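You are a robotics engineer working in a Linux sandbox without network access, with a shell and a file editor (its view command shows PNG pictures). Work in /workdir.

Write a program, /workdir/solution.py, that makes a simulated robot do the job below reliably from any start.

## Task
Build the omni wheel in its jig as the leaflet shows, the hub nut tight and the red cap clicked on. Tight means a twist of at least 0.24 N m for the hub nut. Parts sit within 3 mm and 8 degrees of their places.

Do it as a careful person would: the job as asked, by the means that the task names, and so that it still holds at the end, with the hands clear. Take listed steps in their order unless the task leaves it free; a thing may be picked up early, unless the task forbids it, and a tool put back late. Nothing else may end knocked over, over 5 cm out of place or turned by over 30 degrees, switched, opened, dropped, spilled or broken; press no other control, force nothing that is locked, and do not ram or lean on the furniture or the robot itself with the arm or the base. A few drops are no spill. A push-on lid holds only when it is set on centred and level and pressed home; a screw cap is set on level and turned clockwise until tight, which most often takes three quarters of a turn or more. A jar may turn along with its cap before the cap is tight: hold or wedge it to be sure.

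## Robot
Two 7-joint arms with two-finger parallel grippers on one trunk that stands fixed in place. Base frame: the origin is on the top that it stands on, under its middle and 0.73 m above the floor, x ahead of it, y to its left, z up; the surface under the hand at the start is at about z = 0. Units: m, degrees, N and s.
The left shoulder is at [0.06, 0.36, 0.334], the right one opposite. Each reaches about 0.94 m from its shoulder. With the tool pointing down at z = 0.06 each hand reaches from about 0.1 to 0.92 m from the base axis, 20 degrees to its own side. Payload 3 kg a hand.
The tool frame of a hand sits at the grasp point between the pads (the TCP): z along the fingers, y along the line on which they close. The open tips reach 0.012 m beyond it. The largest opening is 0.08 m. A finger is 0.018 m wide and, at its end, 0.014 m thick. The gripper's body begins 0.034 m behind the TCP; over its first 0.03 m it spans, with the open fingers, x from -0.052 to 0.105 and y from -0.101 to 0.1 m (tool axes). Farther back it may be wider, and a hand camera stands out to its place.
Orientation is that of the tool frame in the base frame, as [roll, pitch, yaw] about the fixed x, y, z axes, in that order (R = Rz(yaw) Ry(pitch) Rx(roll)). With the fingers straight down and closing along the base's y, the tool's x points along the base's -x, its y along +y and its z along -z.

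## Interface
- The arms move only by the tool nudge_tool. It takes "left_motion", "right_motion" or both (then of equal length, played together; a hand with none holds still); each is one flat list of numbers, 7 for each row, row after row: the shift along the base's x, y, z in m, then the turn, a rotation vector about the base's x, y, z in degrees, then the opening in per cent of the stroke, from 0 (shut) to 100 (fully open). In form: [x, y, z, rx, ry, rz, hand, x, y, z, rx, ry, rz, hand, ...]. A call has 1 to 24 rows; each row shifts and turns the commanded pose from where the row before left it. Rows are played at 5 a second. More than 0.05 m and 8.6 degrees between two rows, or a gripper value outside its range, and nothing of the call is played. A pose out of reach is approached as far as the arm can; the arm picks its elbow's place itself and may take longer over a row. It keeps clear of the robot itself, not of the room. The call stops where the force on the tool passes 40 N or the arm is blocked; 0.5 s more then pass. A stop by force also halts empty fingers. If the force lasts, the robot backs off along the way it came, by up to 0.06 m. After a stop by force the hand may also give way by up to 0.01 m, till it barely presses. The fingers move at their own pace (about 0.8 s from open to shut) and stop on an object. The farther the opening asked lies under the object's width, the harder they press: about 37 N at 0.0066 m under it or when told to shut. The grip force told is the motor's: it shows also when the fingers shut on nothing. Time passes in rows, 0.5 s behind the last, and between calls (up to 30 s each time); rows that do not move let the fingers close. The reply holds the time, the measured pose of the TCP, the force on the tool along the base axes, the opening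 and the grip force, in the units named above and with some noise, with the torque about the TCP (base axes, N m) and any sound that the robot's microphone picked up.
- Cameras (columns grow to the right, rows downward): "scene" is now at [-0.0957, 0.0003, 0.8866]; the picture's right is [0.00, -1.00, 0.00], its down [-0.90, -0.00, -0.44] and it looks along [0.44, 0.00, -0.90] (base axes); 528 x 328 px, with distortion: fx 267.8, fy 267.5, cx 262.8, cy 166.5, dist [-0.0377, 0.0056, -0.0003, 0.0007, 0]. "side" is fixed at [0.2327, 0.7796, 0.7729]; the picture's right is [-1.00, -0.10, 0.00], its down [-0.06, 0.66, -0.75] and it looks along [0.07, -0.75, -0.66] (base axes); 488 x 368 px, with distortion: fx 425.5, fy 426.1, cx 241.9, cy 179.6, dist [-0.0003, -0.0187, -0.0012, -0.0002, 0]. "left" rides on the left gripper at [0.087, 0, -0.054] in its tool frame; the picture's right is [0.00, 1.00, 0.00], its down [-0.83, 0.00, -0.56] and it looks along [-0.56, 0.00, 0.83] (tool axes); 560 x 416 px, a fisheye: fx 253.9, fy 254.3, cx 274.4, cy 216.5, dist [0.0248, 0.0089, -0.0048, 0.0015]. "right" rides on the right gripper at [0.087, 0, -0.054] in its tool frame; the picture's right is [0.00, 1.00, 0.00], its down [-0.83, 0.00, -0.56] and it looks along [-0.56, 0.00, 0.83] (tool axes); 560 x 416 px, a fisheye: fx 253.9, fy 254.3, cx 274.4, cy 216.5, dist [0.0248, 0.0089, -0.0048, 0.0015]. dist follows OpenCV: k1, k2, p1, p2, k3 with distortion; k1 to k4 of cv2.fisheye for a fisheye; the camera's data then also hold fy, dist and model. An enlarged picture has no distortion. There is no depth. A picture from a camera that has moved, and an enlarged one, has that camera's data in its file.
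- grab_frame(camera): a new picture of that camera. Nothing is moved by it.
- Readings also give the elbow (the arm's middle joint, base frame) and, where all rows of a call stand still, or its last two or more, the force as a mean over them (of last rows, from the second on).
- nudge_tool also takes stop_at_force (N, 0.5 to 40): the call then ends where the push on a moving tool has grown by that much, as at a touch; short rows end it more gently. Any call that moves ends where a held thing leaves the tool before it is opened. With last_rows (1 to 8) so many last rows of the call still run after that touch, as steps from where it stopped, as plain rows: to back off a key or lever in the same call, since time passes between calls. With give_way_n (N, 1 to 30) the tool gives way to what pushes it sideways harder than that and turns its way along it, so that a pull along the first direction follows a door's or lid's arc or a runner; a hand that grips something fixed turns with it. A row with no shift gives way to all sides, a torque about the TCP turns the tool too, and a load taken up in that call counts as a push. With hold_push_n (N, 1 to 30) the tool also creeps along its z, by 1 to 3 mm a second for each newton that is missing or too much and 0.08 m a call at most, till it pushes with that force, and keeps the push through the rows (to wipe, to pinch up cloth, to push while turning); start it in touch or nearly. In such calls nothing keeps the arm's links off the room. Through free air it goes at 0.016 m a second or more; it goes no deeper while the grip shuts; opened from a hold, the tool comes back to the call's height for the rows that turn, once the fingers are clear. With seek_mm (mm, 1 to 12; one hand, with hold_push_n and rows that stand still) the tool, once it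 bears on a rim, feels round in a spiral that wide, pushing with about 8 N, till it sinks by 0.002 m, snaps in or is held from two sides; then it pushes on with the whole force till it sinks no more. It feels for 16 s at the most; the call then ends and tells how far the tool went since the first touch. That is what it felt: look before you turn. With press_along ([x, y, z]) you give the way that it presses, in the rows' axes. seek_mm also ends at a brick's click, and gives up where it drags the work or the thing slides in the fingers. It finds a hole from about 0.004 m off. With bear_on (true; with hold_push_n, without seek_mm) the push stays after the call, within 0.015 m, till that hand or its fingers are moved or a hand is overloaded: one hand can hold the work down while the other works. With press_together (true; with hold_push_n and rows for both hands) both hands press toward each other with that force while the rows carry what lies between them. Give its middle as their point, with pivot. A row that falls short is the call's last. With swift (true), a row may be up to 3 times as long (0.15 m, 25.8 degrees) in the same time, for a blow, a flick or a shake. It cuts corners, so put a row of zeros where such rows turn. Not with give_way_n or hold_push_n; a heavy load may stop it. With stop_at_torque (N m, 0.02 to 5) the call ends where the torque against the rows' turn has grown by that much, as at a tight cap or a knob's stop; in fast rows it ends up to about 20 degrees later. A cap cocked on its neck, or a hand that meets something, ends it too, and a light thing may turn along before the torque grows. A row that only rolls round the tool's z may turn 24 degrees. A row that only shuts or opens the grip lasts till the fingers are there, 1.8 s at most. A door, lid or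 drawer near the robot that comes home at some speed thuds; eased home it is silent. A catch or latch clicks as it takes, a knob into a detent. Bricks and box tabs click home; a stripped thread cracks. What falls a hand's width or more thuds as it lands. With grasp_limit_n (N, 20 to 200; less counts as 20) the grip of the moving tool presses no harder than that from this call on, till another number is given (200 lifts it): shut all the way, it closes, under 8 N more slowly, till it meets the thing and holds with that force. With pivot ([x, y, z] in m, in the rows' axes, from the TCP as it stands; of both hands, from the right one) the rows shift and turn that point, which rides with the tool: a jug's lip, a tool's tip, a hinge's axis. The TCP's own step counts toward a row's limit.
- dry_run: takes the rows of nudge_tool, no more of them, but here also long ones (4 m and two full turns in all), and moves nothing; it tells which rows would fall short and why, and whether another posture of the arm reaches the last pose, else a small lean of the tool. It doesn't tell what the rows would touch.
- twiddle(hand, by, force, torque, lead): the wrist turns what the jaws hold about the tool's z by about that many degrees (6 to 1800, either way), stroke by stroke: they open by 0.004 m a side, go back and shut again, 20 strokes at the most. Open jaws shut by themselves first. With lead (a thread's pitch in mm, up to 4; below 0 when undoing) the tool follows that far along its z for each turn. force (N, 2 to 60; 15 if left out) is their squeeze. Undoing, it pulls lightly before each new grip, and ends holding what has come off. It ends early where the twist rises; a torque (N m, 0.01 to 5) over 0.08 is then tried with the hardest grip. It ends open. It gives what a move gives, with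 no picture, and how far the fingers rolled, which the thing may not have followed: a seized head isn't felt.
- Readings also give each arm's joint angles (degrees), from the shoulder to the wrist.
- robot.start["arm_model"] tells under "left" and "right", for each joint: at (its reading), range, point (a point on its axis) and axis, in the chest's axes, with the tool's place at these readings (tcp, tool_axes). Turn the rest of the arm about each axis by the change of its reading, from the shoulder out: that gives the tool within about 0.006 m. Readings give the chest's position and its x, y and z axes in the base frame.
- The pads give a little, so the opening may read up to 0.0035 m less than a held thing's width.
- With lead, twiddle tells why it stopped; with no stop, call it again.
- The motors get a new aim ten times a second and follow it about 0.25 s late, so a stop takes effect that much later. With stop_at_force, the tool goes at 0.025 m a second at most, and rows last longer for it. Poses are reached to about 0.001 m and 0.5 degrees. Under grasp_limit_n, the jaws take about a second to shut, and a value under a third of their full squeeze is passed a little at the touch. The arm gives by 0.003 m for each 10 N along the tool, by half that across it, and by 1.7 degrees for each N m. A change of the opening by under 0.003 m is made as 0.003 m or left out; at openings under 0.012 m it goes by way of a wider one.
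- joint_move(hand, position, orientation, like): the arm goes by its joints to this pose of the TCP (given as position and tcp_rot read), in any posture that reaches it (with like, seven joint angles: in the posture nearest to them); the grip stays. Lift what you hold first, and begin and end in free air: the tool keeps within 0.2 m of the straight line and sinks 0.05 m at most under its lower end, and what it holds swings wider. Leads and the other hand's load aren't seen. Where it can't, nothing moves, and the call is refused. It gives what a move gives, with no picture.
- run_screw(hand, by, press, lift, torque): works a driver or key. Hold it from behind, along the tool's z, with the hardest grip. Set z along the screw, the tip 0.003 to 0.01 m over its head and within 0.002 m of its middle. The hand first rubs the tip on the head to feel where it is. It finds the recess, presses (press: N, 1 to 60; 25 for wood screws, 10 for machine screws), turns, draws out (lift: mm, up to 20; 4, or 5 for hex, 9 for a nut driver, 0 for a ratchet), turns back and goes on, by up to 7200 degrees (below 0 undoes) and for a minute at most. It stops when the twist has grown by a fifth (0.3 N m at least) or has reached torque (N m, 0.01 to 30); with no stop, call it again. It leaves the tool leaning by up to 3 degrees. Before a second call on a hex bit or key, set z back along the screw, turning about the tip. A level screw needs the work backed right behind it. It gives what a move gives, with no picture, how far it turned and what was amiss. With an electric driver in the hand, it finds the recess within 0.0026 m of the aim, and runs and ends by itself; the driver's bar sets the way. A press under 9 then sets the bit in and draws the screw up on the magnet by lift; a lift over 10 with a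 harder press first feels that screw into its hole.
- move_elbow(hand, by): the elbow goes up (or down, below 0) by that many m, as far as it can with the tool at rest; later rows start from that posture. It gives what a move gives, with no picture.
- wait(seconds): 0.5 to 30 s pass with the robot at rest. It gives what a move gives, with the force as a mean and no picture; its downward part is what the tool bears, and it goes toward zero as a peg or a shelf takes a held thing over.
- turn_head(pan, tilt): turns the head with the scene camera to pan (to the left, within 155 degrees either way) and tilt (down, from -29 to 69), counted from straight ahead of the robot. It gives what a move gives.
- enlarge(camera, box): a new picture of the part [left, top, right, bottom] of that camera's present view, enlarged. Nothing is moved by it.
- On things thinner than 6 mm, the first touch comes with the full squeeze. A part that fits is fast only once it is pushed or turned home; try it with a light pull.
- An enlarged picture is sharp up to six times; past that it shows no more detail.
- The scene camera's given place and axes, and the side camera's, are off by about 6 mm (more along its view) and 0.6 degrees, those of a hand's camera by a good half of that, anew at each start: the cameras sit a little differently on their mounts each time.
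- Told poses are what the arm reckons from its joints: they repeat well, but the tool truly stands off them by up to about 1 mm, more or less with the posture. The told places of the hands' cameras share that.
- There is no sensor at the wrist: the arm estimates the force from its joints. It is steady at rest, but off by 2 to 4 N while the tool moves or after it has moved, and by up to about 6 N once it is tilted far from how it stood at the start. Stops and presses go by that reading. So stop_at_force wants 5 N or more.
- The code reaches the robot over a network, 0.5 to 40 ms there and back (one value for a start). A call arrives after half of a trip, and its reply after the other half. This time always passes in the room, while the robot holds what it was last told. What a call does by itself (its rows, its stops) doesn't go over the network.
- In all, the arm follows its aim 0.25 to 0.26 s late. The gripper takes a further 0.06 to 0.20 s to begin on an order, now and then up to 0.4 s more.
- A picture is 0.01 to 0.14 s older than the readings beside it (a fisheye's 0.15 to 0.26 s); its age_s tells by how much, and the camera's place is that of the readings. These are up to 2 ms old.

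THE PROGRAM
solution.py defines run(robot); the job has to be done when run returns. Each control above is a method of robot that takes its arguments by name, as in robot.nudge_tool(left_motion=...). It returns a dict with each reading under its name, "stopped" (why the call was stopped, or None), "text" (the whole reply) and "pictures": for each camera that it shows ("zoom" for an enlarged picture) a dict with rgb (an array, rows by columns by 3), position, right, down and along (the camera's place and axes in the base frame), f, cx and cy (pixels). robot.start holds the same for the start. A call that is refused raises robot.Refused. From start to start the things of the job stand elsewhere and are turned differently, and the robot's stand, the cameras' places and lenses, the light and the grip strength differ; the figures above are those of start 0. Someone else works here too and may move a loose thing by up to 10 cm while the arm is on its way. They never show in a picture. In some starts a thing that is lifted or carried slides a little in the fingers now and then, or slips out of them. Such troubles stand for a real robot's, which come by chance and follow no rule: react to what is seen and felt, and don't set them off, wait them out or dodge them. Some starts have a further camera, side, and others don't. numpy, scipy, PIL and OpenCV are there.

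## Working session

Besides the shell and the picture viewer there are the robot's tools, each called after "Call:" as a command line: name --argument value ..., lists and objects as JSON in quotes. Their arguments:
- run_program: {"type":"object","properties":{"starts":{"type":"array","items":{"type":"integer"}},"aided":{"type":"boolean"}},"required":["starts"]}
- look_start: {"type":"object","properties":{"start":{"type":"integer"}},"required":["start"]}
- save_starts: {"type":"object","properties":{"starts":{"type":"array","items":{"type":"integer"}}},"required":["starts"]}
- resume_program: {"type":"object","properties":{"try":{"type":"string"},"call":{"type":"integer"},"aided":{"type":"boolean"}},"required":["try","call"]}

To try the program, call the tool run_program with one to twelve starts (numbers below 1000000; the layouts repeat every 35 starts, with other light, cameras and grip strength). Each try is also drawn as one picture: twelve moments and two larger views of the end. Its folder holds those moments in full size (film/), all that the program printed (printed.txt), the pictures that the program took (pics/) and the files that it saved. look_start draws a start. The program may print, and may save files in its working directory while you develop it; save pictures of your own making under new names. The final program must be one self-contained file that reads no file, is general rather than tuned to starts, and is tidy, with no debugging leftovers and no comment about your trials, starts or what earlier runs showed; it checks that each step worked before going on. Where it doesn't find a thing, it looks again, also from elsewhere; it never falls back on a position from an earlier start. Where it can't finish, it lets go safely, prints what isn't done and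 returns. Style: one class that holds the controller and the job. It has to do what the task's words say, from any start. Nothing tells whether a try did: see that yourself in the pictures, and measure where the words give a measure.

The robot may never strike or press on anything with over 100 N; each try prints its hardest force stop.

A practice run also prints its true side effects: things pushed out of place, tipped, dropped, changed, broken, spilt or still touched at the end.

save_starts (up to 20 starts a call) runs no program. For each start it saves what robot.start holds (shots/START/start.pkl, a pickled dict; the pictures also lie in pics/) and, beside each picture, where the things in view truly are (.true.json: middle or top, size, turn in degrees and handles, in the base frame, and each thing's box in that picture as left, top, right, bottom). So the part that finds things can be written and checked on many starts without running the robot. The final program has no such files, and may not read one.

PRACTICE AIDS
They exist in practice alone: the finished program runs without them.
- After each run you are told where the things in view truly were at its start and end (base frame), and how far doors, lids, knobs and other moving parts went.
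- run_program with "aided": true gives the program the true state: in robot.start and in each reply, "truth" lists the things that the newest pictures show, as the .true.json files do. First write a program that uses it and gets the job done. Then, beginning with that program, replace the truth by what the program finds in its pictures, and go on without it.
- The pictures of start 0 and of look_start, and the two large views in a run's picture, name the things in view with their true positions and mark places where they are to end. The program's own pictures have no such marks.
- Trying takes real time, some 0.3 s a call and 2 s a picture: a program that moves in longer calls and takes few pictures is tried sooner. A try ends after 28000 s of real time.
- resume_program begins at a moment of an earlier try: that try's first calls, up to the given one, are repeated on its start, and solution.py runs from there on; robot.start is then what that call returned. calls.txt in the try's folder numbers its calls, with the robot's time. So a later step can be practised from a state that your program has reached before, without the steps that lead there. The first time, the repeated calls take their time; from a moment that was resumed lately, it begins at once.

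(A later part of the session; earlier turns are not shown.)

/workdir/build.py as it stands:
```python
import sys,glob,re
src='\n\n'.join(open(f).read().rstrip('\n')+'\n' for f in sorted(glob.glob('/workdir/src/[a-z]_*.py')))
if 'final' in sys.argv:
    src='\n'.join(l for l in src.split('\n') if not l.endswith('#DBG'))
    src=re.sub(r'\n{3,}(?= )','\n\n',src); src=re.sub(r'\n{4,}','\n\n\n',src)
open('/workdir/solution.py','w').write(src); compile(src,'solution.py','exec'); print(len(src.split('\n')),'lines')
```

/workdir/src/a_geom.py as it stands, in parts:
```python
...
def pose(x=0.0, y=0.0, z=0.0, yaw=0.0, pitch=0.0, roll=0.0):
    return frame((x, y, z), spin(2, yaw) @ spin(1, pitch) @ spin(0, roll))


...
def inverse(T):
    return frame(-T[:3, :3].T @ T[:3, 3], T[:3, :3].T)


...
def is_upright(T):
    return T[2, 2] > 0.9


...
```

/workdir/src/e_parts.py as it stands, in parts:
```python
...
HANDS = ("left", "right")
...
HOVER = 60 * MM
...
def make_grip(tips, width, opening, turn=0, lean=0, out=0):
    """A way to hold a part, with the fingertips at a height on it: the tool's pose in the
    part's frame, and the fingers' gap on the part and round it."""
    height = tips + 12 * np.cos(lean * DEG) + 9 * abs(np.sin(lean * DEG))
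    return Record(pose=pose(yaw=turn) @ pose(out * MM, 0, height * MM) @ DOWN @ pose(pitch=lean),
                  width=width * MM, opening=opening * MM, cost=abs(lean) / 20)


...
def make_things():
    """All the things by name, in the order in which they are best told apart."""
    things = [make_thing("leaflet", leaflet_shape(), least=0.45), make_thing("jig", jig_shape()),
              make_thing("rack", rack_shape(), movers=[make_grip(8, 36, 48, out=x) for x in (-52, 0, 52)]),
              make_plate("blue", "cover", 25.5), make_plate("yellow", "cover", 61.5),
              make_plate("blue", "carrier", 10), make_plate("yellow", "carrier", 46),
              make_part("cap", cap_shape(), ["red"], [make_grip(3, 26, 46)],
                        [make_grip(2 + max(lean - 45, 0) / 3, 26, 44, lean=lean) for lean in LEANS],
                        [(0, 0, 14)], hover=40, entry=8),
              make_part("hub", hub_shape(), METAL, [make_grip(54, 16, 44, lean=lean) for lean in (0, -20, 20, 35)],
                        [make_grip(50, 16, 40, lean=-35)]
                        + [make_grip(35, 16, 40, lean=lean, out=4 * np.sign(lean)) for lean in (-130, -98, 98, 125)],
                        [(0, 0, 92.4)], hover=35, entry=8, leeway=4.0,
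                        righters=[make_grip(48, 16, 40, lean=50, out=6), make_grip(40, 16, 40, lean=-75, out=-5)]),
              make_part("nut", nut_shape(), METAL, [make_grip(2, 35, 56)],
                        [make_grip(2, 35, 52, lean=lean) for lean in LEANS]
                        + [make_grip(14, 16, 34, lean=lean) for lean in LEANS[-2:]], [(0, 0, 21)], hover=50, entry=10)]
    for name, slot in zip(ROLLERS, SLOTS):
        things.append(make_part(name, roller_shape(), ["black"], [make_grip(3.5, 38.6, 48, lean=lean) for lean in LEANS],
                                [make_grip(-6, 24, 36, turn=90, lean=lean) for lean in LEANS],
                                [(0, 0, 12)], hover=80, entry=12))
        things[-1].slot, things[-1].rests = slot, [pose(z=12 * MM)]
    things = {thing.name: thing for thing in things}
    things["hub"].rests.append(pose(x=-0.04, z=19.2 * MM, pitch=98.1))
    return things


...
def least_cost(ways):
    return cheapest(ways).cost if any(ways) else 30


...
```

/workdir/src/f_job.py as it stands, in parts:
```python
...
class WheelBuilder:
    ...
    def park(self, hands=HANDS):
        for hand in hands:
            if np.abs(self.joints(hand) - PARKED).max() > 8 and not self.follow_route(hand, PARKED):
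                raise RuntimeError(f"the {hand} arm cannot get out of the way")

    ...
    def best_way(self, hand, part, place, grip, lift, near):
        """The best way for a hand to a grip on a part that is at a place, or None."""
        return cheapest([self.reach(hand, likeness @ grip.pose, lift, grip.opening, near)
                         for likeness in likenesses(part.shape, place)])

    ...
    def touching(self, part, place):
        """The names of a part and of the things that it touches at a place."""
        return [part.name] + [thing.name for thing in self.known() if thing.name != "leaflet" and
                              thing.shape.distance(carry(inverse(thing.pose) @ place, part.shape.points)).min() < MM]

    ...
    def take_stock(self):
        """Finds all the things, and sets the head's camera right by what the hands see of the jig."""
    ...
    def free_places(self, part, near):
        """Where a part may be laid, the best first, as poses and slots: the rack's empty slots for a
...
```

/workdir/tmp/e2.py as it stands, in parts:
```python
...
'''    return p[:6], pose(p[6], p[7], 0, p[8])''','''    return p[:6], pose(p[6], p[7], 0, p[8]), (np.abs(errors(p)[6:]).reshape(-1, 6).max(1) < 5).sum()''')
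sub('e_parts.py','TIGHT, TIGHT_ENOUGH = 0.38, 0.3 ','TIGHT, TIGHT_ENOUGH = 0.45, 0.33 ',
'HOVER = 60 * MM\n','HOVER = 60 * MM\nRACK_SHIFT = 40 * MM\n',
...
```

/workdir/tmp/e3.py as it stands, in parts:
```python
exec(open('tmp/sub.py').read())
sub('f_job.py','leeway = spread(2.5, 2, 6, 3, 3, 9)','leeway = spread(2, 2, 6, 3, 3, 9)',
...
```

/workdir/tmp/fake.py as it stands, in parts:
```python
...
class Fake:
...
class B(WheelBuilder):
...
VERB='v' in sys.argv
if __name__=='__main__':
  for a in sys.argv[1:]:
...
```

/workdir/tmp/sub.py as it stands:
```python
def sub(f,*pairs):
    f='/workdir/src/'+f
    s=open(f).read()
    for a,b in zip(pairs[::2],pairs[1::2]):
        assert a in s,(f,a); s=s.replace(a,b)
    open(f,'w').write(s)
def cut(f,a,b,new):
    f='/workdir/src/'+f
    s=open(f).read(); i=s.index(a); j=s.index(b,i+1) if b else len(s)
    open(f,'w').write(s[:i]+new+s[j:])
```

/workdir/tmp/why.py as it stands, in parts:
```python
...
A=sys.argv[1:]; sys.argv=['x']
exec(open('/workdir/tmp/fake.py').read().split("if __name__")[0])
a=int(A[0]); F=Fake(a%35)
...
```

```bash
cd /workdir && ls -t tmp/*.py | head -5; cat > tmp/h6.py <<'EOF'
import sys; sys.argv=['x']
exec(open('/workdir/tmp/fake.py').read().replace("if __name__=='__main__':","if 0:"))
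F=Fake(12); b=B(F); b.ev=[]
b.take_stock(); b.park()
hub=b.things['hub']; hub.pose=None
rng=np.random.default_rng(0)
L=[pose(rng.uniform(.25,.75),rng.uniform(-.4,.4),0,rng.uniform(0,360))@hub.rests[1] for k in range(24)]
keep={n:t.pose for n,t in b.things.items()}
for tips,lean,out in [(48,50,6),(45,60,5),(42,68,4),(40,75,5),(50,75,4),(55,85,3),(40,-75,-5),(35,-98,-4),(35,98,4),(35,125,4),(35,-130,-4)]:
    g=make_grip(tips,16,40,lean=lean,out=out)
    for n,t in b.things.items(): t.pose=keep[n]
    hand='left'
    b.arms[hand].load=Record(part=hub,grip=g,pose=inverse(g.pose),gap=.016)
    n=0;o=[]
    for place,slot in b.free_places(hub,np.array([.3,.1,0])):
        if not is_upright(place): continue
        n+=1
        if n%3: continue
        w=b.best_way(hand,hub,place,g,HOVER,b.touching(hub,place))
        if w: o.append(round(float(w.cost),1))
    b.arms[hand].load=None
    for t in b.things.values(): t.pose=None
    c=[least_cost([b.best_way(h,hub,p,g,HOVER,['hub']) for h in HANDS]) for p in L]
    print(tips,lean,out,'stand',len(o),sorted(o)[:5],'| pick',np.round(c).astype(int),flush=True)
EOF
OMP_NUM_THREADS=1 timeout 550 python3 tmp/h6.py
```

```text
tmp/h6.py
tmp/tw.py
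tmp/h4.py
tmp/h3.py
tmp/h2.py
48 50 6 stand 33 [0.3, 0.3, 0.4, 0.4, 0.4] | pick [30 30 30 30 30 30 30 30 30 30 30 30 30 30 30 30 30 30 30 30 30 30 30 30]
45 60 5 stand 33 [0.3, 0.3, 0.4, 0.4, 0.5] | pick [30 30 30 30 30 30 30 30 30 30 30 30 30 30 30 30 30 30 30 30 30 30 30 30]
42 68 4 stand 33 [0.3, 0.4, 0.4, 0.6, 0.7] | pick [1 1 2 1 2 2 1 2 1 1 2 2 1 3 1 2 2 1 2 1 1 2 4 1]
40 75 5 stand 30 [0.3, 0.5, 0.5, 0.6, 0.8] | pick [1 1 1 1 1 2 1 1 1 1 1 1 1 1 1 1 1 1 1 1 1 1 4 1]
50 75 4 stand 33 [0.3, 0.5, 0.5, 0.6, 0.6] | pick [1 1 1 1 1 2 1 1 1 1 1 1 1 1 1 1 1 1 1 1 1 1 4 1]
55 85 3 stand 31 [0.5, 0.6, 0.6, 0.7, 0.9] | pick [1 1 1 1 1 1 1 1 1 1 1 1 1 1 1 1 1 1 1 1 1 1 3 1]
40 -75 -5 stand 0 [] | pick [0 1 1 0 1 2 1 1 0 1 1 1 0 1 1 2 2 1 1 0 0 1 3 1]
35 -98 -4 stand 0 [] | pick [0 1 1 0 1 1 1 1 0 1 0 1 0 1 1 2 3 1 1 0 0 1 1 1]
35 98 4 stand 0 [] | pick [1 1 0 1 0 1 1 1 1 1 1 0 1 0 0 0 1 1 1 1 1 0 3 1]
35 125 4 stand 0 [] | pick [ 1 30  1  1  1  1  2  1  1  1  1  1  1  1  1  1  1  2  1  1  1  1  1  2]
35 -130 -4 stand 0 [] | pick [ 2 30  1  1  3  1  3  1  2  2  1  2  2  2  2  3  4  2  1  1  3  2  2  5]
```

```bash
cd /workdir && cat > tmp/e.py <<'EOF'
exec(open('tmp/sub.py').read())
sub('e_parts.py','righters=[make_grip(48, 16, 40, lean=50, out=6), make_grip(40, 16, 40, lean=-75, out=-5)]),','righters=[make_grip(46, 16, 40, lean=75, out=5)]),')
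EOF
python3 tmp/e.py && python3 build.py && echo '{"hub":1,"tilt":42,"until":1}' > tmp/drop.json; grep -n "righters" src/*.py
```

```text
1721 lines
src/e_parts.py:33:def make_part(name, shape, colours, grips, movers, tops, hover, entry, let_go=0.0, leeway=2.4, least=0.58, righters=()):
src/e_parts.py:35:    corner, and the righters stand it up; the tops are points to press it down by. Over its seat it is
src/e_parts.py:38:    return make_thing(name, shape, colours, least, grips=grips, movers=[*movers, *righters], righters=righters,
src/e_parts.py:66:                        righters=[make_grip(46, 16, 40, lean=75, out=5)]),
src/f_job.py:659:                grips, toll = (load.part.grips[:1], 0) if is_upright(place) else (load.part.righters, 8)
```

Call:
run_program --starts '[117,105,131,133,136,107]'

```text
start 117: the program ran to its end; ended at 2524 s after 1831 calls; force stops 0; side effects: none; picture: runs/028_start117/film.png
truly, at the start (base frame, m): wheel hub middle [0.395, 0.244, 0.046], turned -155.0 degrees; roller carrier middle [0.024, 0.497, 0.008], turned 66.0 degrees; wheel roller middle [0.122, 0.107, 0.02], turned -79.0 degrees; wheel roller middle [0.132, 0.056, 0.02], turned -79.0 degrees; wheel roller middle [0.142, 0.005, 0.02], turned -79.0 degrees; wheel roller middle [0.153, -0.046, 0.02], turned -79.0 degrees; carrier cover middle [0.314, 0.395, 0.01], turned -169.0 degrees; roller carrier middle [0.28, 0.569, 0.008], turned 87.0 degrees; wheel roller middle [0.197, 0.122, 0.02], turned -79.0 degrees; wheel roller middle [0.207, 0.071, 0.02], turned -79.0 degrees; wheel roller middle [0.217, 0.02, 0.02], turned -79.0 degrees; wheel roller middle [0.227, -0.031, 0.02], turned -79.0 degrees; carrier cover middle [0.443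, 0.587, 0.01], turned -14.0 degrees; hub nut middle [0.292, -0.139, 0.011], turned 43.0 degrees; hub cap middle [0.399, -0.055, 0.007], turned 21.0 degrees; wheel leaflet middle [0.557, 0.268, 0.133], turned -93.0 degrees
truly, at the end (base frame, m): wheel hub middle [0.381, 0.235, 0.022], turned -149.0 degrees; roller carrier middle [0.024, 0.497, 0.008], turned 66.0 degrees; wheel roller middle [0.122, 0.107, 0.02], turned -79.0 degrees; wheel roller middle [0.132, 0.056, 0.02], turned -79.0 degrees; wheel roller middle [0.142, 0.005, 0.02], turned -79.0 degrees; wheel roller middle [0.153, -0.046, 0.02], turned -79.0 degrees; carrier cover middle [0.314, 0.395, 0.01], turned -169.0 degrees; roller carrier middle [0.28, 0.569, 0.008], turned 87.0 degrees; wheel roller middle [0.197, 0.122, 0.02], turned -79.0 degrees; wheel roller middle [0.207, 0.071, 0.02], turned -79.0 degrees; wheel roller middle [0.217, 0.02, 0.02], turned -79.0 degrees; wheel roller middle [0.227, -0.031, 0.02], turned -79.0 degrees; carrier cover middle [0.443, 0.587, 0.01], turned -14.0 degrees; hub nut middle [0.292, -0.139, 0.011], turned 43.0 degrees; hub cap middle [0.399, -0.055, 0.007], turned 21.0 degrees
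truly, parts that move: second right window handle turns from 0 (shut) to 90 (open) degrees: 0 at the start, 0 to 0 on the way, 0 at the end; second left window handle turns from 0 (shut) to 90 (open) degrees: 0 at the start, 0 to 0 on the way, 0 at the end
Stopped: all tries with the hub failed. Not done: hub, blue carrier, roller 1 of the blue carrier, roller 2 of the blue carrier, roller 3 of the blue carrier, roller 4 of the blue carrier, blue cover, yellow carrier, roller 1 of the yellow carrier, roller 2 of the yellow carrier, roller 3 of the yellow carrier, roller 4 of the yellow carrier, yellow cover, nut, cap.

start 105: the program ran to its end; ended at 275 s after 194 calls; force stops 0; side effects: none; picture: runs/028_start105/film.png
truly, at the start (base frame, m): wheel hub middle [0.284, -0.353, 0.046], turned -147.0 degrees; roller carrier middle [0.174, 0.083, 0.008], turned -142.0 degrees; wheel roller middle [0.145, -0.107, 0.02], turned -61.0 degrees; wheel roller middle [0.17, -0.153, 0.02], turned -61.0 degrees; wheel roller middle [0.195, -0.199, 0.02], turned -61.0 degrees; wheel roller middle [0.22, -0.244, 0.02], turned -61.0 degrees; carrier cover middle [0.331, 0.131, 0.01], turned -104.0 degrees; roller carrier middle [0.269, 0.277, 0.008], turned -58.0 degrees; wheel roller middle [0.212, -0.071, 0.02], turned -61.0 degrees; wheel roller middle [0.237, -0.117, 0.02], turned -61.0 degrees; wheel roller middle [0.262, -0.162, 0.02], turned -61.0 degrees; wheel roller middle [0.287, -0.208, 0.02], turned -61.0 degrees; carrier cover middle [0.529, 0.32, 0.01], turned -109.0 degrees; hub nut middle [0.489, -0.351, 0.011], turned -76.0 degrees; hub cap middle [0.43, -0.284, 0.007], turned 52.0 degrees; wheel leaflet middle [0.618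, -0.02, 0.133], turned -85.0 degrees
truly, at the end (base frame, m): wheel hub middle [0.33, 0.0, 0.054], turned 91.0 degrees; roller carrier middle [0.174, 0.083, 0.008], turned -142.0 degrees; wheel roller middle [0.145, -0.107, 0.02], turned -61.0 degrees; wheel roller middle [0.17, -0.153, 0.02], turned -61.0 degrees; wheel roller middle [0.195, -0.199, 0.02], turned -61.0 degrees; wheel roller middle [0.22, -0.244, 0.02], turned -61.0 degrees; carrier cover middle [0.331, 0.131, 0.01], turned -104.0 degrees; roller carrier middle [0.269, 0.277, 0.008], turned -58.0 degrees; wheel roller middle [0.212, -0.071, 0.02], turned -61.0 degrees; wheel roller middle [0.237, -0.117, 0.02], turned -61.0 degrees; wheel roller middle [0.262, -0.162, 0.02], turned -61.0 degrees; wheel roller middle [0.287, -0.208, 0.02], turned -61.0 degrees; carrier cover middle [0.529, 0.32, 0.01], turned -109.0 degrees; hub nut middle [0.489, -0.351, 0.011], turned -76.0 degrees; hub cap middle [0.43, -0.284, 0.007], turned 52.0 degrees
The wheel is built; the nut bore a twist of 0.00 N m.

start 131: the program ran to its end; ended at 243 s after 173 calls; force stops 0; side effects: none; picture: runs/028_start131/film.png
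truly, at the start (base frame, m): wheel hub middle [0.575, -0.137, 0.046], turned -163.0 degrees; roller carrier middle [0.186, 0.053, 0.008], turned 83.0 degrees; wheel roller middle [0.174, -0.07, 0.02], turned -87.0 degrees; wheel roller middle [0.176, -0.121, 0.02], turned -87.0 degrees; wheel roller middle [0.179, -0.173, 0.02], turned -87.0 degrees; wheel roller middle [0.181, -0.225, 0.02], turned -87.0 degrees; carrier cover middle [0.406, 0.259, 0.01], turned -152.0 degrees; roller carrier middle [0.238, 0.256, 0.008], turned 142.0 degrees; wheel roller middle [0.25, -0.066, 0.02], turned -87.0 degrees; wheel roller middle [0.252, -0.118, 0.02], turned -87.0 degrees; wheel roller middle [0.255, -0.17, 0.02], turned -87.0 degrees; wheel roller middle [0.257, -0.222, 0.02], turned -87.0 degrees; carrier cover middle [0.339, 0.419, 0.01], turned -161.0 degrees; hub nut middle [0.313, -0.296, 0.011], turned 92.0 degrees; hub cap middle [0.41, -0.152, 0.007], turned -106.0 degrees; wheel leaflet middle [0.623, 0.161, 0.133], turned -83.0 degrees
truly, at the end (base frame, m): wheel hub middle [0.33, 0.1, 0.054], turned 0.0 degrees; roller carrier middle [0.186, 0.053, 0.008], turned 83.0 degrees; wheel roller middle [0.174, -0.07, 0.02], turned -87.0 degrees; wheel roller middle [0.176, -0.121, 0.02], turned -87.0 degrees; wheel roller middle [0.179, -0.173, 0.02], turned -87.0 degrees; wheel roller middle [0.181, -0.225, 0.02], turned -87.0 degrees; carrier cover middle [0.406, 0.259, 0.01], turned -152.0 degrees; roller carrier middle [0.238, 0.256, 0.008], turned 142.0 degrees; wheel roller middle [0.25, -0.066, 0.02], turned -87.0 degrees; wheel roller middle [0.252, -0.118, 0.02], turned -87.0 degrees; wheel roller middle [0.255, -0.17, 0.02], turned -87.0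 degrees; wheel roller middle [0.257, -0.222, 0.02], turned -87.0 degrees; carrier cover middle [0.339, 0.419, 0.01], turned -161.0 degrees; hub nut middle [0.313, -0.296, 0.011], turned 92.0 degrees; hub cap middle [0.41, -0.152, 0.007], turned -106.0 degrees
truly, parts that move: second right window handle turns from 0 (shut) to 90 (open) degrees: 0 at the start, 0 to 0 on the way, 0 at the end
The wheel is built; the nut bore a twist of 0.00 N m.

start 133: the program ran to its end; ended at 228 s after 168 calls; force stops 0; side effects: none; picture: runs/028_start133/film.png
truly, at the start (base frame, m): wheel hub middle [0.449, -0.204, 0.046], turned 25.0 degrees; roller carrier middle [0.135, 0.125, 0.008], turned -99.0 degrees; wheel roller middle [0.205, -0.104, 0.02], turned -63.0 degrees; wheel roller middle [0.229, -0.151, 0.02], turned -63.0 degrees; wheel roller middle [0.252, -0.197, 0.02], turned -63.0 degrees; wheel roller middle [0.275, -0.244, 0.02], turned -63.0 degrees; carrier cover middle [0.307, 0.285, 0.01], turned -55.0 degrees; roller carrier middle [0.195, 0.441, 0.008], turned 87.0 degrees; wheel roller middle [0.273, -0.07, 0.02], turned -63.0 degrees; wheel roller middle [0.297, -0.117, 0.02], turned -63.0 degrees; wheel roller middle [0.32, -0.163, 0.02], turned -63.0 degrees; wheel roller middle [0.343, -0.21, 0.02], turned -63.0 degrees; carrier cover middle [0.445, 0.425, 0.01], turned 2.0 degrees; hub nut middle [0.181, 0.026, 0.011], turned -89.0 degrees; hub cap middle [0.23, 0.023, 0.007], turned -93.0 degrees; wheel leaflet middle [0.582, 0.089, 0.133], turned -83.0 degrees
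truly, at the end (base frame, m): wheel hub middle [0.33, 0.1, 0.054], turned -90.0 degrees; roller carrier middle [0.135, 0.125, 0.008], turned -99.0 degrees; wheel roller middle [0.205, -0.104, 0.02], turned -63.0 degrees; wheel roller middle [0.229, -0.151, 0.02], turned -63.0 degrees; wheel roller middle [0.252, -0.197, 0.02], turned -63.0 degrees; wheel roller middle [0.275, -0.244, 0.02], turned -63.0 degrees; carrier cover middle [0.307, 0.285, 0.01], turned -55.0 degrees; roller carrier middle [0.195, 0.441, 0.008], turned 87.0 degrees; wheel roller middle [0.273, -0.07, 0.02], turned -63.0 degrees; wheel roller middle [0.297, -0.117, 0.02], turned -63.0 degrees; wheel roller middle [0.32, -0.163, 0.02], turned -63.0 degrees; wheel roller middle [0.343, -0.21, 0.02], turned -63.0 degrees; carrier cover middle [0.445, 0.425, 0.01], turned 2.0 degrees; hub nut middle [0.181, 0.026, 0.011], turned -89.0 degrees; hub cap middle [0.23, 0.023, 0.007], turned -93.0 degrees
The wheel is built; the nut bore a twist of 0.00 N m.

start 136: the program ran to its end; ended at 252 s after 171 calls; force stops 0; side effects: none; picture: runs/028_start136/film.png
truly, at the start (base frame, m): wheel hub middle [0.466, 0.114, 0.046], turned -100.0 degrees; roller carrier middle [0.259, -0.237, 0.008], turned 68.0 degrees; wheel roller middle [0.583, -0.09, 0.02], turned -9.0 degrees; wheel roller middle [0.635, -0.098, 0.02], turned -9.0 degrees; wheel roller middle [0.686, -0.106, 0.02], turned -9.0 degrees; wheel roller middle [0.738, -0.114, 0.02], turned -9.0 degrees; carrier cover middle [0.469, -0.197, 0.01], turned -12.0 degrees; roller carrier middle [0.105, -0.187, 0.008], turned 90.0 degrees; wheel roller middle [0.595, -0.015, 0.02], turned -9.0 degrees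; wheel roller middle [0.646, -0.023, 0.02], turned -9.0 degrees; wheel roller middle [0.698, -0.031, 0.02], turned -9.0 degrees; wheel roller middle [0.749, -0.039, 0.02], turned -9.0 degrees; carrier cover middle [0.128, -0.017, 0.01], turned 10.0 degrees; hub nut middle [0.703, 0.103, 0.011], turned 74.0 degrees; hub cap middle [0.531, 0.099, 0.007], turned -68.0 degrees; wheel leaflet middle [0.445, 0.268, 0.133], turned -4.0 degrees
truly, at the end (base frame, m): wheel hub middle [0.45, -0.02, 0.054], turned -180.0 degrees; roller carrier middle [0.259, -0.237, 0.008], turned 68.0 degrees; wheel roller middle [0.583, -0.09, 0.02], turned -9.0 degrees; wheel roller middle [0.635, -0.098, 0.02], turned -9.0 degrees; wheel roller middle [0.686, -0.106, 0.02], turned -9.0 degrees; wheel roller middle [0.738, -0.114, 0.02], turned -9.0 degrees; carrier cover middle [0.469, -0.197, 0.01], turned -12.0 degrees; roller carrier middle [0.105, -0.187, 0.008], turned 90.0 degrees; wheel roller middle [0.595, -0.015, 0.02], turned -9.0 degrees; wheel roller middle [0.646, -0.023, 0.02], turned -9.0 degrees; wheel roller middle [0.698, -0.031, 0.02], turned -9.0 degrees; wheel roller middle [0.749, -0.039, 0.02], turned -9.0 degrees; carrier cover middle [0.128, -0.017, 0.01], turned 10.0 degrees; hub nut middle [0.703, 0.103, 0.011], turned 74.0 degrees; hub cap middle [0.531, 0.099, 0.007], turned -68.0 degrees; second left window handle middle [0.141, 0.579, 0.447], turned to 0.0 degrees (shut 0.0, open 90.0)
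truly, parts that move: second left window handle turns from 0 (shut) to 90 (open) degrees: 0 at the start, 0 to 0 on the way, 0 at the end
The wheel is built; the nut bore a twist of 0.00 N m.

start 107: the program ran to its end; ended at 1654 s after 1254 calls; force stops 0; side effects: none; picture: runs/028_start107/film.png
truly, at the start (base frame, m): wheel hub middle [0.741, -0.075, 0.046], turned -75.0 degrees; roller carrier middle [0.194, -0.222, 0.008], turned -7.0 degrees; wheel roller middle [0.523, -0.099, 0.02], turned 4.0 degrees; wheel roller middle [0.575, -0.095, 0.02], turned 4.0 degrees; wheel roller middle [0.627, -0.092, 0.02], turned 4.0 degrees; wheel roller middle [0.679, -0.089, 0.02], turned 4.0 degrees; carrier cover middle [0.155, 0.005, 0.01], turned -173.0 degrees; roller carrier middle [0.011, -0.169, 0.008], turned 8.0 degrees; wheel roller middle [0.518, -0.023, 0.02], turned 4.0 degrees; wheel roller middle [0.57, -0.019, 0.02], turned 4.0 degrees; wheel roller middle [0.622, -0.016, 0.02], turned 4.0 degrees; wheel roller middle [0.674, -0.013, 0.02], turned 4.0 degrees; carrier cover middle [0.08, 0.164, 0.01], turned 18.0 degrees; hub nut middle [0.662, 0.103, 0.011], turned 17.0 degrees; hub cap middle [0.332, -0.195, 0.007], turned 176.0 degrees; wheel leaflet middle [0.422, 0.278, 0.133], turned -4.0 degrees
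truly, at the end (base frame, m): wheel hub middle [0.726, -0.079, 0.026], turned -76.0 degrees; roller carrier middle [0.194, -0.222, 0.008], turned -7.0 degrees; wheel roller middle [0.523, -0.099, 0.02], turned 4.0 degrees; wheel roller middle [0.575, -0.095, 0.02], turned 4.0 degrees; wheel roller middle [0.627, -0.092, 0.02], turned 4.0 degrees; wheel roller middle [0.679, -0.089, 0.02], turned 4.0 degrees; carrier cover middle [0.155, 0.005, 0.01], turned -173.0 degrees; roller carrier middle [0.011, -0.169, 0.008], turned 8.0 degrees; wheel roller middle [0.518, -0.023, 0.02], turned 4.0 degrees; wheel roller middle [0.57, -0.019, 0.02], turned 4.0 degrees; wheel roller middle [0.622, -0.016, 0.02], turned 4.0 degrees; wheel roller middle [0.674, -0.013, 0.02], turned 4.0 degrees; carrier cover middle [0.08, 0.164, 0.01], turned 18.0 degrees; hub nut middle [0.662, 0.103, 0.011], turned 17.0 degrees; hub cap middle [0.332, -0.195, 0.007], turned 176.0 degrees
Stopped: all tries with the hub failed. Not done: hub, blue carrier, roller 1 of the blue carrier, roller 2 of the blue carrier, roller 3 of the blue carrier, roller 4 of the blue carrier, blue cover, yellow carrier, roller 1 of the yellow carrier, roller 2 of the yellow carrier, roller 3 of the yellow carrier, roller 4 of the yellow carrier, yellow cover, nut, cap.
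```

```bash
cd /workdir && for s in 117 107; do echo == $s; grep -A26 "TEST DROP" runs/028_start$s/log.txt | cut -c1-170; done; for s in 105 131 133 136; do echo == $s; grep -A28 "TEST DROP" runs/028_start$s/log.txt | cut -c1-150; done
```

```text
== 117
 124.8 TEST DROP hub
 124.8 LOST hub (394.5 244.8 135.4 | -179.8 41.9 -154.5)
 124.8 pick hub right (434.4 263.6 66.0 | -180.0 0.0 -154.5) [59 45.3 0 81.6 -0 53.1 33.5] 1.42
 124.8      via right (433.1 252.5 160.0 | -171.7 24.8 -155.7)
 130.7    see hub (430.6 267.3 0.9 | 0.1 0.7 31.8) off [-1.8 5 0.9 0.1 0.7 6.3] score 0.19 cover 1.00
 142.8       hits hub 0.40g(456 389 78) 0.37b(448 138 34) 0.35b(450 314 84)
 151.9       hits rack 0.70g(172 36 101) 0.48y(162 87 101) 0.43b(176 17 101)
 151.9       hits blue cover 0.81b(314 396 11) 0.35b(22 500 67)
 151.9       hits yellow cover 0.78y(446 591 76) 0.49y(282 575 -3) 0.39y(-39 -527 9)
 151.9       hits blue carrier 0.40b(22 497 67)
 151.9       hits yellow carrier 0.64y(280 571 87) 0.28y(-35 -534 1) 0.25y(-12 -503 56)
 151.9       hits cap 0.87r(400 -57 0)
 151.9       hits hub 0.48g(-5 41 54) 0.47g(366 227 31) 0.45g(495 55 3)
 151.9       hits nut 0.77g(291 -141 -0) 0.70g(-37 -534 0) 0.44g(53 -282 0)
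 151.9 pick hub left (396.4 243.1 17.2 | -180.0 0.1 -149.1) [19.1 4.5 -0 163.4 -0.4 12 50.4] 10.46
 182.0    see hub (429.5 265.3 12.8 | -175.8 82.1 35.7) off [6 -2.1 3.5 -0.6 -0.2 -0.7] score 0.56 cover 0.90
 186.8      stopped: stopped in row 4 (left hand): touch
 187.9 pick hub right (393.3 243.1 11.0 | 179.4 -0.1 -148.4) [59.7 44.1 1.5 93.1 -0.7 42.6 29.7] 10.55
 202.0    see hub (428.8 264.5 13.3 | -174.1 83.2 37.4) off [-0.6 0.3 0.9 0 -1.1 -0.1] score 0.54 cover 0.88
 207.3    see hub (431.4 267.9 13.7 | 175.2 -83.2 -142.6) off [-0.1 1.6 -4 1 0 0] score 0.26 cover 0.90
 208.9 pick hub right (392.7 242.3 12.2 | 179.3 -1.2 -148.4) [58.1 44.2 3.2 92.6 -1.5 44 30] 10.03
 212.6    see hub (427.2 263.5 14.8 | -179.6 82.2 31.7) off [-1.8 -0.1 1.7 0.3 1 0.7] score 0.50 cover 0.87
 218.1    see hub (428.5 266.2 15.1 | -178.5 -82.2 -148.3) off [-0.1 1.6 -2.5 2 0 -0] score 0.29 cover 0.82
 219.6 pick hub right (390.9 241.6 13.1 | 179.9 -0.2 -148.8) [59.4 43.6 2 93.6 -1.8 42.9 31] 10.02
 223.3    see hub (427.5 263.6 14.3 | -175.3 83.0 36.1) off [0.5 0.1 -0.3 -0.1 -0.9 -0.5] score 0.48 cover 0.87
 228.7    see hub (429.0 266.3 14.8 | 177.2 -83.0 -144.0) off [0.1 1.6 -2.7 1.9 -0 0] score 0.27 cover 0.85
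 230.3 pick hub right (391.3 241.6 13.2 | 179.4 -1.0 -148.6) [58.6 43.8 2.7 93.1 -1.3 43.8 30.1] 10.02
== 107
 117.6 TEST DROP hub
 117.6 LOST hub (741.2 -75.9 135.3 | -179.8 -42.1 14.1)
 117.6 pick hub right (784.1 -64.9 66.0 | 180.0 0.0 14.1) [22.2 58.6 -0 57.5 0 63.9 -171.9] 1.11
 117.6      via right (790.0 -64.1 160.0 | 175.4 -21.9 13.8)
 123.8    see hub (770.1 -83.0 5.6 | 0.4 0.2 -164.5) off [17.9 14.2 5.6 0.4 0.2 1.4] score 0.24 cover 1.00
 127.1       hits hub 0.44b(700 -114 13) 0.42g(736 -77 16) 0.41g(759 -87 16)
 127.1 pick hub right (728.6 -80.2 17.2 | -180.0 -0.1 14.1) [22.7 49.5 0 81.9 -0 48.5 -171.4] 10.13
 135.7    see hub (766.9 -70.3 16.0 | -174.6 82.5 18.3) off [2.7 -0.3 3.3 1.3 -0.6 -0.5] score 0.41 cover 0.95
 139.2       hits hub 0.45b(688 -113 1) 0.44g(737 -78 19) 0.39b(657 -115 12)
 151.1       hits rack 0.62b(595 -55 4) 0.47y(543 -58 4) 0.45b(622 -53 4)
 151.1       hits blue cover 0.79b(158 3 7) 0.55b(198 -221 84)
 151.1       hits yellow cover 0.81y(83 160 18) 0.60y(16 -169 8) 0.24y(706 -617 -1)
 151.1       hits blue carrier 0.65b(196 -220 83)
 151.1       hits yellow carrier 0.68y(16 -169 8) 0.24y(567 -482 -0) 0.23y(612 -482 -0)
 151.1       hits cap 0.80r(332 -193 0)
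 151.1       hits hub 0.48g(-4 40 71) 0.42g(705 688 17) 0.40b(11 -36 2)
 151.1       hits nut 0.51g(656 102 0) 0.37g(54 -278 0) 0.34g(754 -71 -0)
 181.1       hits hub 0.43g(-37 -610 0) 0.43g(57 -445 -17) 0.41g(-44 -523 90)
 196.1       hits hub 0.45g(737 -78 18) 0.44g(700 -114 13) 0.39g(658 -115 6)
 210.7       hits hub 0.33g(162 -41 6) 0.31g(83 -103 44) 0.28g(281 -87 3)
 218.2       hits hub 0.37g(104 -388 59) 0.32g(126 -364 39) 0.27g(236 -230 32)
 218.2      via left (463.5 34.1 200.5 | 165.1 -17.6 179.9)
 228.8      via right (398.9 91.8 490.5 | 166.6 25.4 166.0)
 236.4       hits hub 0.43g(200 296 86) 0.43g(206 340 85) 0.33g(220 382 85)
 247.0       hits hub 0.29g(306 -454 1) 0.28g(258 -454 -2) 0.28g(353 -455 -1)
 259.2       hits hub 0.45g(509 15 94) 0.43g(594 21 93) 0.42g(543 17 93)
 270.8       hits hub 0.29g(480 -113 6) 0.24g(450 -175 -2) 0.24g(471 -373 -3)
== 105
 109.3 TEST DROP hub
 109.3 LOST hub (284.2 -354.0 135.2 | 179.9 42.1 122.4)
 109.3 pick hub left (308.0 -391.3 66.0 | 180.0 0.0 122.4) [71.7 62.1 -0 51.2 0 66.7 14.1] 1.51
 109.3      via left (328.6 -398.5 160.0 | 169.1 26.2 123.8)
 115.7    see hub (301.3 -389.3 -3.8 | -0.2 -0.5 -57.7) off [-5.3 -4.6 -3.8 -0.2 -0.5 -0.1] score 0.21 cover 1.00
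 115.7      via left (498.8 121.5 410.4 | -174.4 -15.5 156.8)
 128.8       hits hub 0.24g(313 -380 50) 0.24g(404 -322 41) 0.20g(434 -295 27)
 137.4       hits rack 0.69g(217 -158 119) 0.51g(229 -181 119) 0.49g(242 -203 119)
 137.4       hits blue cover 0.79b(329 130 76) 0.61b(175 82 38)
 137.4       hits yellow cover 0.80y(524 317 71) 0.61y(268 276 32)
 137.4       hits blue carrier 0.72b(174 82 38)
 137.4       hits yellow carrier 0.73y(266 275 32)
 137.4       hits cap 0.85r(431 -283 -0)
 137.4       hits hub 0.47g(-4 37 -23) 0.41g(-0 -40 2) 0.39g(779 242 10)
 137.4       hits nut 0.72g(491 -351 0) 0.42g(76 -304 0) 0.41g(73 299 -0)
 137.4 pick hub left (276.0 -337.1 17.2 | 180.0 0.1 123.5) [64.6 51.1 10.8 79.9 -11 49.8 22] 10.86
 171.3    see hub (295.7 -372.9 19.1 | -175.3 82.3 -52.6) off [-0.1 3.4 1.7 0.9 -0.5 -0.5] score 0.64 cover 1.00
 176.7    see hub (295.6 -372.8 19.2 | 175.5 -82.3 127.3) off [0.1 -0 0.2 0.1 0 0] score 0.63 cover 1.00
 178.1    gap 15.70 35.20
 180.5 set down hub (340.2 -164.3 19.2 | -180.0 81.9 -173.8) [57.9 32.6 0.3 113.2 -0.1 34.2 -115.6] 8.83
 199.1    see hub (340.4 -164.3 79.4 | -177.8 -80.4 4.1) off [0.6 -0.4 0.1 -0.3 -1.3 0.3] score 0.77 cover 0.72
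 204.8      stopped: stopped in row 13 (left hand): touch
 207.1 pick hub left (397.8 -158.1 16.0 | 180.0 23.1 6.2) [34.5 40.9 20 100.8 8 53.1 -128] 9.30
 211.4    see hub (341.5 -165.2 19.5 | -180.0 -81.9 6.2) off [0.5 1 1.1 0.1 -0 -0] score 0.71 cover 1.00
 216.4    see hub (342.0 -165.3 19.5 | -179.8 -82.0 6.2) off [0.1 0.2 0.5 0.1 0.1 0] score 0.44 cover 1.00
 217.8    gap 15.70 34.80
 220.2 set down hub (400.0 -160.0 0.0 | 0.0 0.0 0.0) [69.1 35 3.2 117 -99.8 69.8 -29] 1.13
 220.2      via left (387.4 -95.4 160.0 | -152.5 -23.8 0.7)
 226.2    see hub (402.1 -159.8 60.2 | -0.0 0.5 -179.7) off [-2.3 -0 -0.4 -0.1 0.8 0.2] score 0.58 cover 0.80
== 131
  99.1 TEST DROP hub
  99.1 LOST hub (574.1 -137.6 135.5 | -180.0 42.1 106.7)
  99.1 pick hub right (586.8 -180.0 66.0 | 180.0 0.0 106.7) [18.9 19.7 -0 126 0 34.3 92.2] 1.21
  99.1      via right (557.8 -175.8 160.0 | -170.3 18.2 108.4)
 105.8    see hub (588.8 -170.3 -2.3 | -0.0 -0.8 -73.5) off [-8.6 4.7 -2.3 -0 -0.8 -0.2] score 0.22 cover 1.00
 110.0       hits hub 0.38g(585 -128 16) 0.21g(591 -101 17) 0.20g(580 -160 84)
 118.6       hits rack 0.71g(214 -146 92) 0.51g(212 -94 92) 0.50g(216 -197 92)
 118.6       hits blue cover 0.86b(406 258 27) 0.63b(187 53 83)
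 118.6       hits yellow cover 0.84y(339 418 19) 0.64y(240 257 52)
 118.6       hits blue carrier 0.74b(185 52 83)
 118.6       hits yellow carrier 0.77y(238 255 52)
 118.6       hits cap 0.83r(408 -152 0)
 118.6       hits hub 0.45g(-3 39 69) 0.43b(2 -38 12) 0.37g(286 18 23)
 118.6       hits nut 0.73g(311 -295 0) 0.36g(74 301 -0) 0.35g(47 -277 -0)
 118.6 pick hub left (566.1 -116.5 17.2 | -180.0 0.1 106.4) [43.1 44.4 0.1 91.4 -0.1 44.1 -30.3] 11.63
 118.6      via left (566.1 -116.5 220.0 | -180.0 0.1 106.4)
 151.8    see hub (580.9 -156.1 19.9 | 176.2 -82.7 110.8) off [0.7 3 0.1 0.6 0.9 -0.6] score 0.74 cover 1.00
 157.2    see hub (581.3 -156.3 19.8 | 176.5 -82.8 110.5) off [-0.1 0.3 -0.3 -0 0 0] score 0.54 cover 1.00
 158.5    gap 15.60 44.30
 160.9 set down hub (370.1 -258.7 19.2 | -180.0 81.9 -75.4) [62.5 37.8 0.1 103.7 -0 38.4 -12.7] 8.35
 168.8    see hub (370.5 -258.8 79.7 | -179.6 -80.3 104.5) off [0.3 0.9 -0.4 0.2 -1.5 0.2] score 0.72 cover 0.74
 174.4      stopped: stopped in row 13 (left hand): touch
 176.6 pick hub left (355.5 -202.7 16.0 | 180.0 23.1 104.6) [49.8 34.4 11.8 122.3 -0.1 1.7 -17] 9.04
 181.3    see hub (370.0 -257.8 19.7 | 179.7 -81.9 104.7) off [0.6 0.1 0.8 -0.3 -0 -0] score 0.70 cover 1.00
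 186.2    see hub (370.0 -258.1 19.7 | 179.6 -81.9 104.6) off [0 -0 -0.3 -0.2 0 0] score 0.48 cover 1.00
 187.6    gap 15.60 45.50
 190.0 set down hub (380.0 -240.0 0.0 | 0.0 0.0 0.0) [43 35.8 12.9 115.2 133.5 47.7 16] 1.38
 190.0      via left (352.2 -157.0 160.0 | -150.9 -18.0 -179.4)
 197.2    see hub (380.8 -241.1 57.0 | -0.6 -1.3 90.0) off [-1.4 -0.5 -3.5 -0.5 -1.2 0.1] score 0.52 cover 0.75
== 133
 119.6 TEST DROP hub
 119.6 LOST hub (448.7 -203.8 135.6 | 179.8 -42.0 -153.5)
 119.6 pick hub right (409.1 -223.3 66.0 | 180.0 0.0 -153.5) [21.4 -3.8 -0 160.9 -0 22.9 -5.1] 0.97
 119.6      via right (433.6 -210.0 160.0 | 179.3 -21.0 -153.1)
 125.9    see hub (408.6 -228.6 4.3 | 0.4 0.4 31.1) off [-2.8 -4.5 4.3 0.4 0.5 4.6] score 0.21 cover 1.00
 129.3       hits hub 0.40g(460 -198 26) 0.35b(419 -220 26) 0.27g(539 -131 23)
 129.3 pick hub right (467.4 -196.2 17.2 | 180.0 -0.1 -154.2) [17.8 13.2 3.6 148.5 -2.6 18.5 -2] 10.12
 137.7    see hub (430.7 -213.8 18.4 | -179.5 81.6 -153.6) off [0.5 0.1 1.8 -0.1 0.3 -0.1] score 0.60 cover 1.00
 142.9    see hub (432.0 -214.5 18.5 | -179.4 81.7 -153.6) off [-0.2 -1.1 0.9 0.1 -0.1 -0] score 0.54 cover 1.00
 144.9    gap 15.70 38.20
 147.3 set down hub (326.7 -62.1 19.2 | 180.0 81.9 -146.4) [46.6 13.4 0.2 148.1 -0 18.6 13.2] 8.64
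 153.9    see hub (325.9 -63.1 80.2 | 177.1 81.4 -149.0) off [-1.3 -0.8 -1 -0.4 0.6 0.2] score 0.72 cover 1.00
 159.2      stopped: stopped in row 12 (right hand): touch
 161.7 pick hub right (374.9 -30.1 16.0 | 180.0 23.1 33.6) [36.5 22.3 8.3 128.7 1.6 51.8 -170] 9.41
 171.2    see hub (327.4 -60.9 19.7 | -179.2 81.9 -146.4) off [-0.7 0.6 1.2 0.8 -0 -0] score 0.71 cover 1.00
 176.1    see hub (327.5 -61.1 19.6 | 179.6 -81.9 33.4) off [-0.1 0.2 0 0.2 -0 0] score 0.60 cover 1.00
 177.4    gap 15.70 38.30
 179.8 set down hub (380.0 -60.0 0.0 | 0.0 0.0 0.0) [58.9 41.9 -0 102.1 -31.3 106 -18.5] 0.28
 179.8      via right (359.6 -49.1 110.0 | 133.2 -2.9 -23.7)
 186.1    see hub (379.8 -60.6 57.7 | 0.2 -0.7 90.3) off [-0.9 0.3 -2.2 0.1 -0.6 -0] score 0.60 cover 0.80
 192.0      stopped: stopped in row 13 (right hand): touch
 194.0 pick hub right (380.0 -60.0 66.0 | -180.0 0.0 -90.0) [43.2 4.7 -0 149.3 0 26 -46.8] 1.28
 194.0      via right (360.3 -53.9 220.0 | 166.1 -34.4 -81.1)
 202.2    see hub (379.1 -59.1 0.1 | 0.1 0.0 90.3) off [0.9 0.9 0.1 0.1 0 0.3] score 0.61 cover 1.00
 207.2    see hub (379.3 -59.2 0.2 | 0.1 0.0 90.2) off [-0.1 -0.2 0.1 0.1 -0 -0.2] score 0.67 cover 1.00
 208.4    gap 15.70 38.00
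 210.8 fit hub right (330.1 100.0 74.0 | 180.0 0.0 -89.9) [59.6 19 -0 130.8 0 30.3 -30.5] 0.24
 213.2    see hub (330.5 100.0 43.1 | 0.3 0.2 90.3) off [-0.2 -1 -0.3 0.1 0.3 0.1] score 0.69 cover 1.00
 213.2    see jig (330.3 100.3 0.1 | 0.0 0.1 0.1) off [0.3 0.3 0.1 0 0.1 -0] score 0.76 cover 0.84
== 136
 102.6 TEST DROP hub
 102.6 LOST hub (467.2 112.9 135.0 | 179.9 42.0 -100.5)
 102.6 pick hub right (475.1 156.3 66.0 | -180.0 0.0 -100.5) [51.2 34.3 -0 101.1 0 44.6 -28.3] 1.44
 102.6      via right (456.5 146.4 160.0 | 171.9 21.9 -99.0)
 108.9    see hub (473.5 158.6 2.9 | 0.3 -1.3 76.6) off [2 2 2.9 0.2 -1.3 -2.9] score 0.30 cover 0.98
 112.2       hits hub 0.41b(475 156 -9) 0.36g(415 162 84) 0.36g(580 151 -4)
 122.9       hits rack 0.69g(668 -65 171) 0.55g(616 -57 171) 0.52g(719 -73 171)
 122.9       hits blue cover 0.80b(469 -197 78) 0.58b(262 -237 68)
 122.9       hits yellow cover 0.76y(129 -17 10) 0.62y(107 -187 0) 0.30y(673 -490 -0)
 122.9       hits blue carrier 0.73b(260 -236 68)
 122.9       hits yellow carrier 0.76y(106 -186 0) 0.29y(669 -488 -0) 0.28y(623 -487 -0)
 122.9       hits cap 0.86r(531 98 0)
 122.9       hits hub 0.49g(-1 43 59) 0.43b(9 -37 12) 0.39g(819 688 5)
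 122.9       hits nut 0.61g(703 102 0) 0.41g(49 -275 -0) 0.38g(64 279 0)
 122.9 pick hub right (462.6 99.9 17.2 | -180.0 0.1 -102.1) [48.6 32.5 0.2 113.4 -0.1 34 -29] 10.42
 155.6    see hub (472.9 142.0 18.1 | -178.9 81.8 78.7) off [1.2 1.3 -0.8 0.3 0.1 -0.1] score 0.75 cover 0.94
 161.1    see hub (472.6 141.7 18.4 | 179.1 -81.9 -101.4) off [0.3 0.3 0.3 0.1 0.1 0] score 0.62 cover 0.88
 162.4    gap 15.80 25.00
 164.9 set down hub (267.0 37.4 19.2 | 180.0 81.9 -145.7) [59.9 18.1 0.2 139.7 -0.1 22.3 -154.2] 8.52
 179.9    see hub (266.8 37.7 80.8 | -179.7 -80.9 33.4) off [1.8 -0.4 -0.1 -0.4 -0.9 0.1] score 0.71 cover 0.77
 185.8      stopped: stopped in row 13 (right hand): touch
 188.0 pick hub right (314.8 70.1 16.0 | 180.0 23.1 34.3) [46.2 27.4 10.7 120.5 4.5 54.1 -161] 9.09
 192.5    see hub (267.6 37.4 19.1 | -180.0 -81.9 34.3) off [-0 0.4 0.5 0.1 0 -0] score 0.64 cover 1.00
 197.5    see hub (268.1 37.6 19.4 | -179.9 -81.9 34.5) off [0.3 0.1 0.5 0.1 -0 -0] score 0.52 cover 1.00
 198.9    gap 15.70 25.60
 201.4 set down hub (300.0 40.0 0.0 | 0.0 0.0 0.0) [34.7 41.7 6.9 103.7 37.2 99.9 25] 0.37
 201.4      via right (304.7 38.5 110.0 | 131.2 -0.3 -75.2)
 210.0    see hub (299.3 40.4 56.5 | -0.0 -0.5 -0.5) off [-0.6 0.3 -3.6 0 -0.6 -0.5] score 0.68 cover 0.75
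 216.1      stopped: stopped in row 13 (right hand): touch
```

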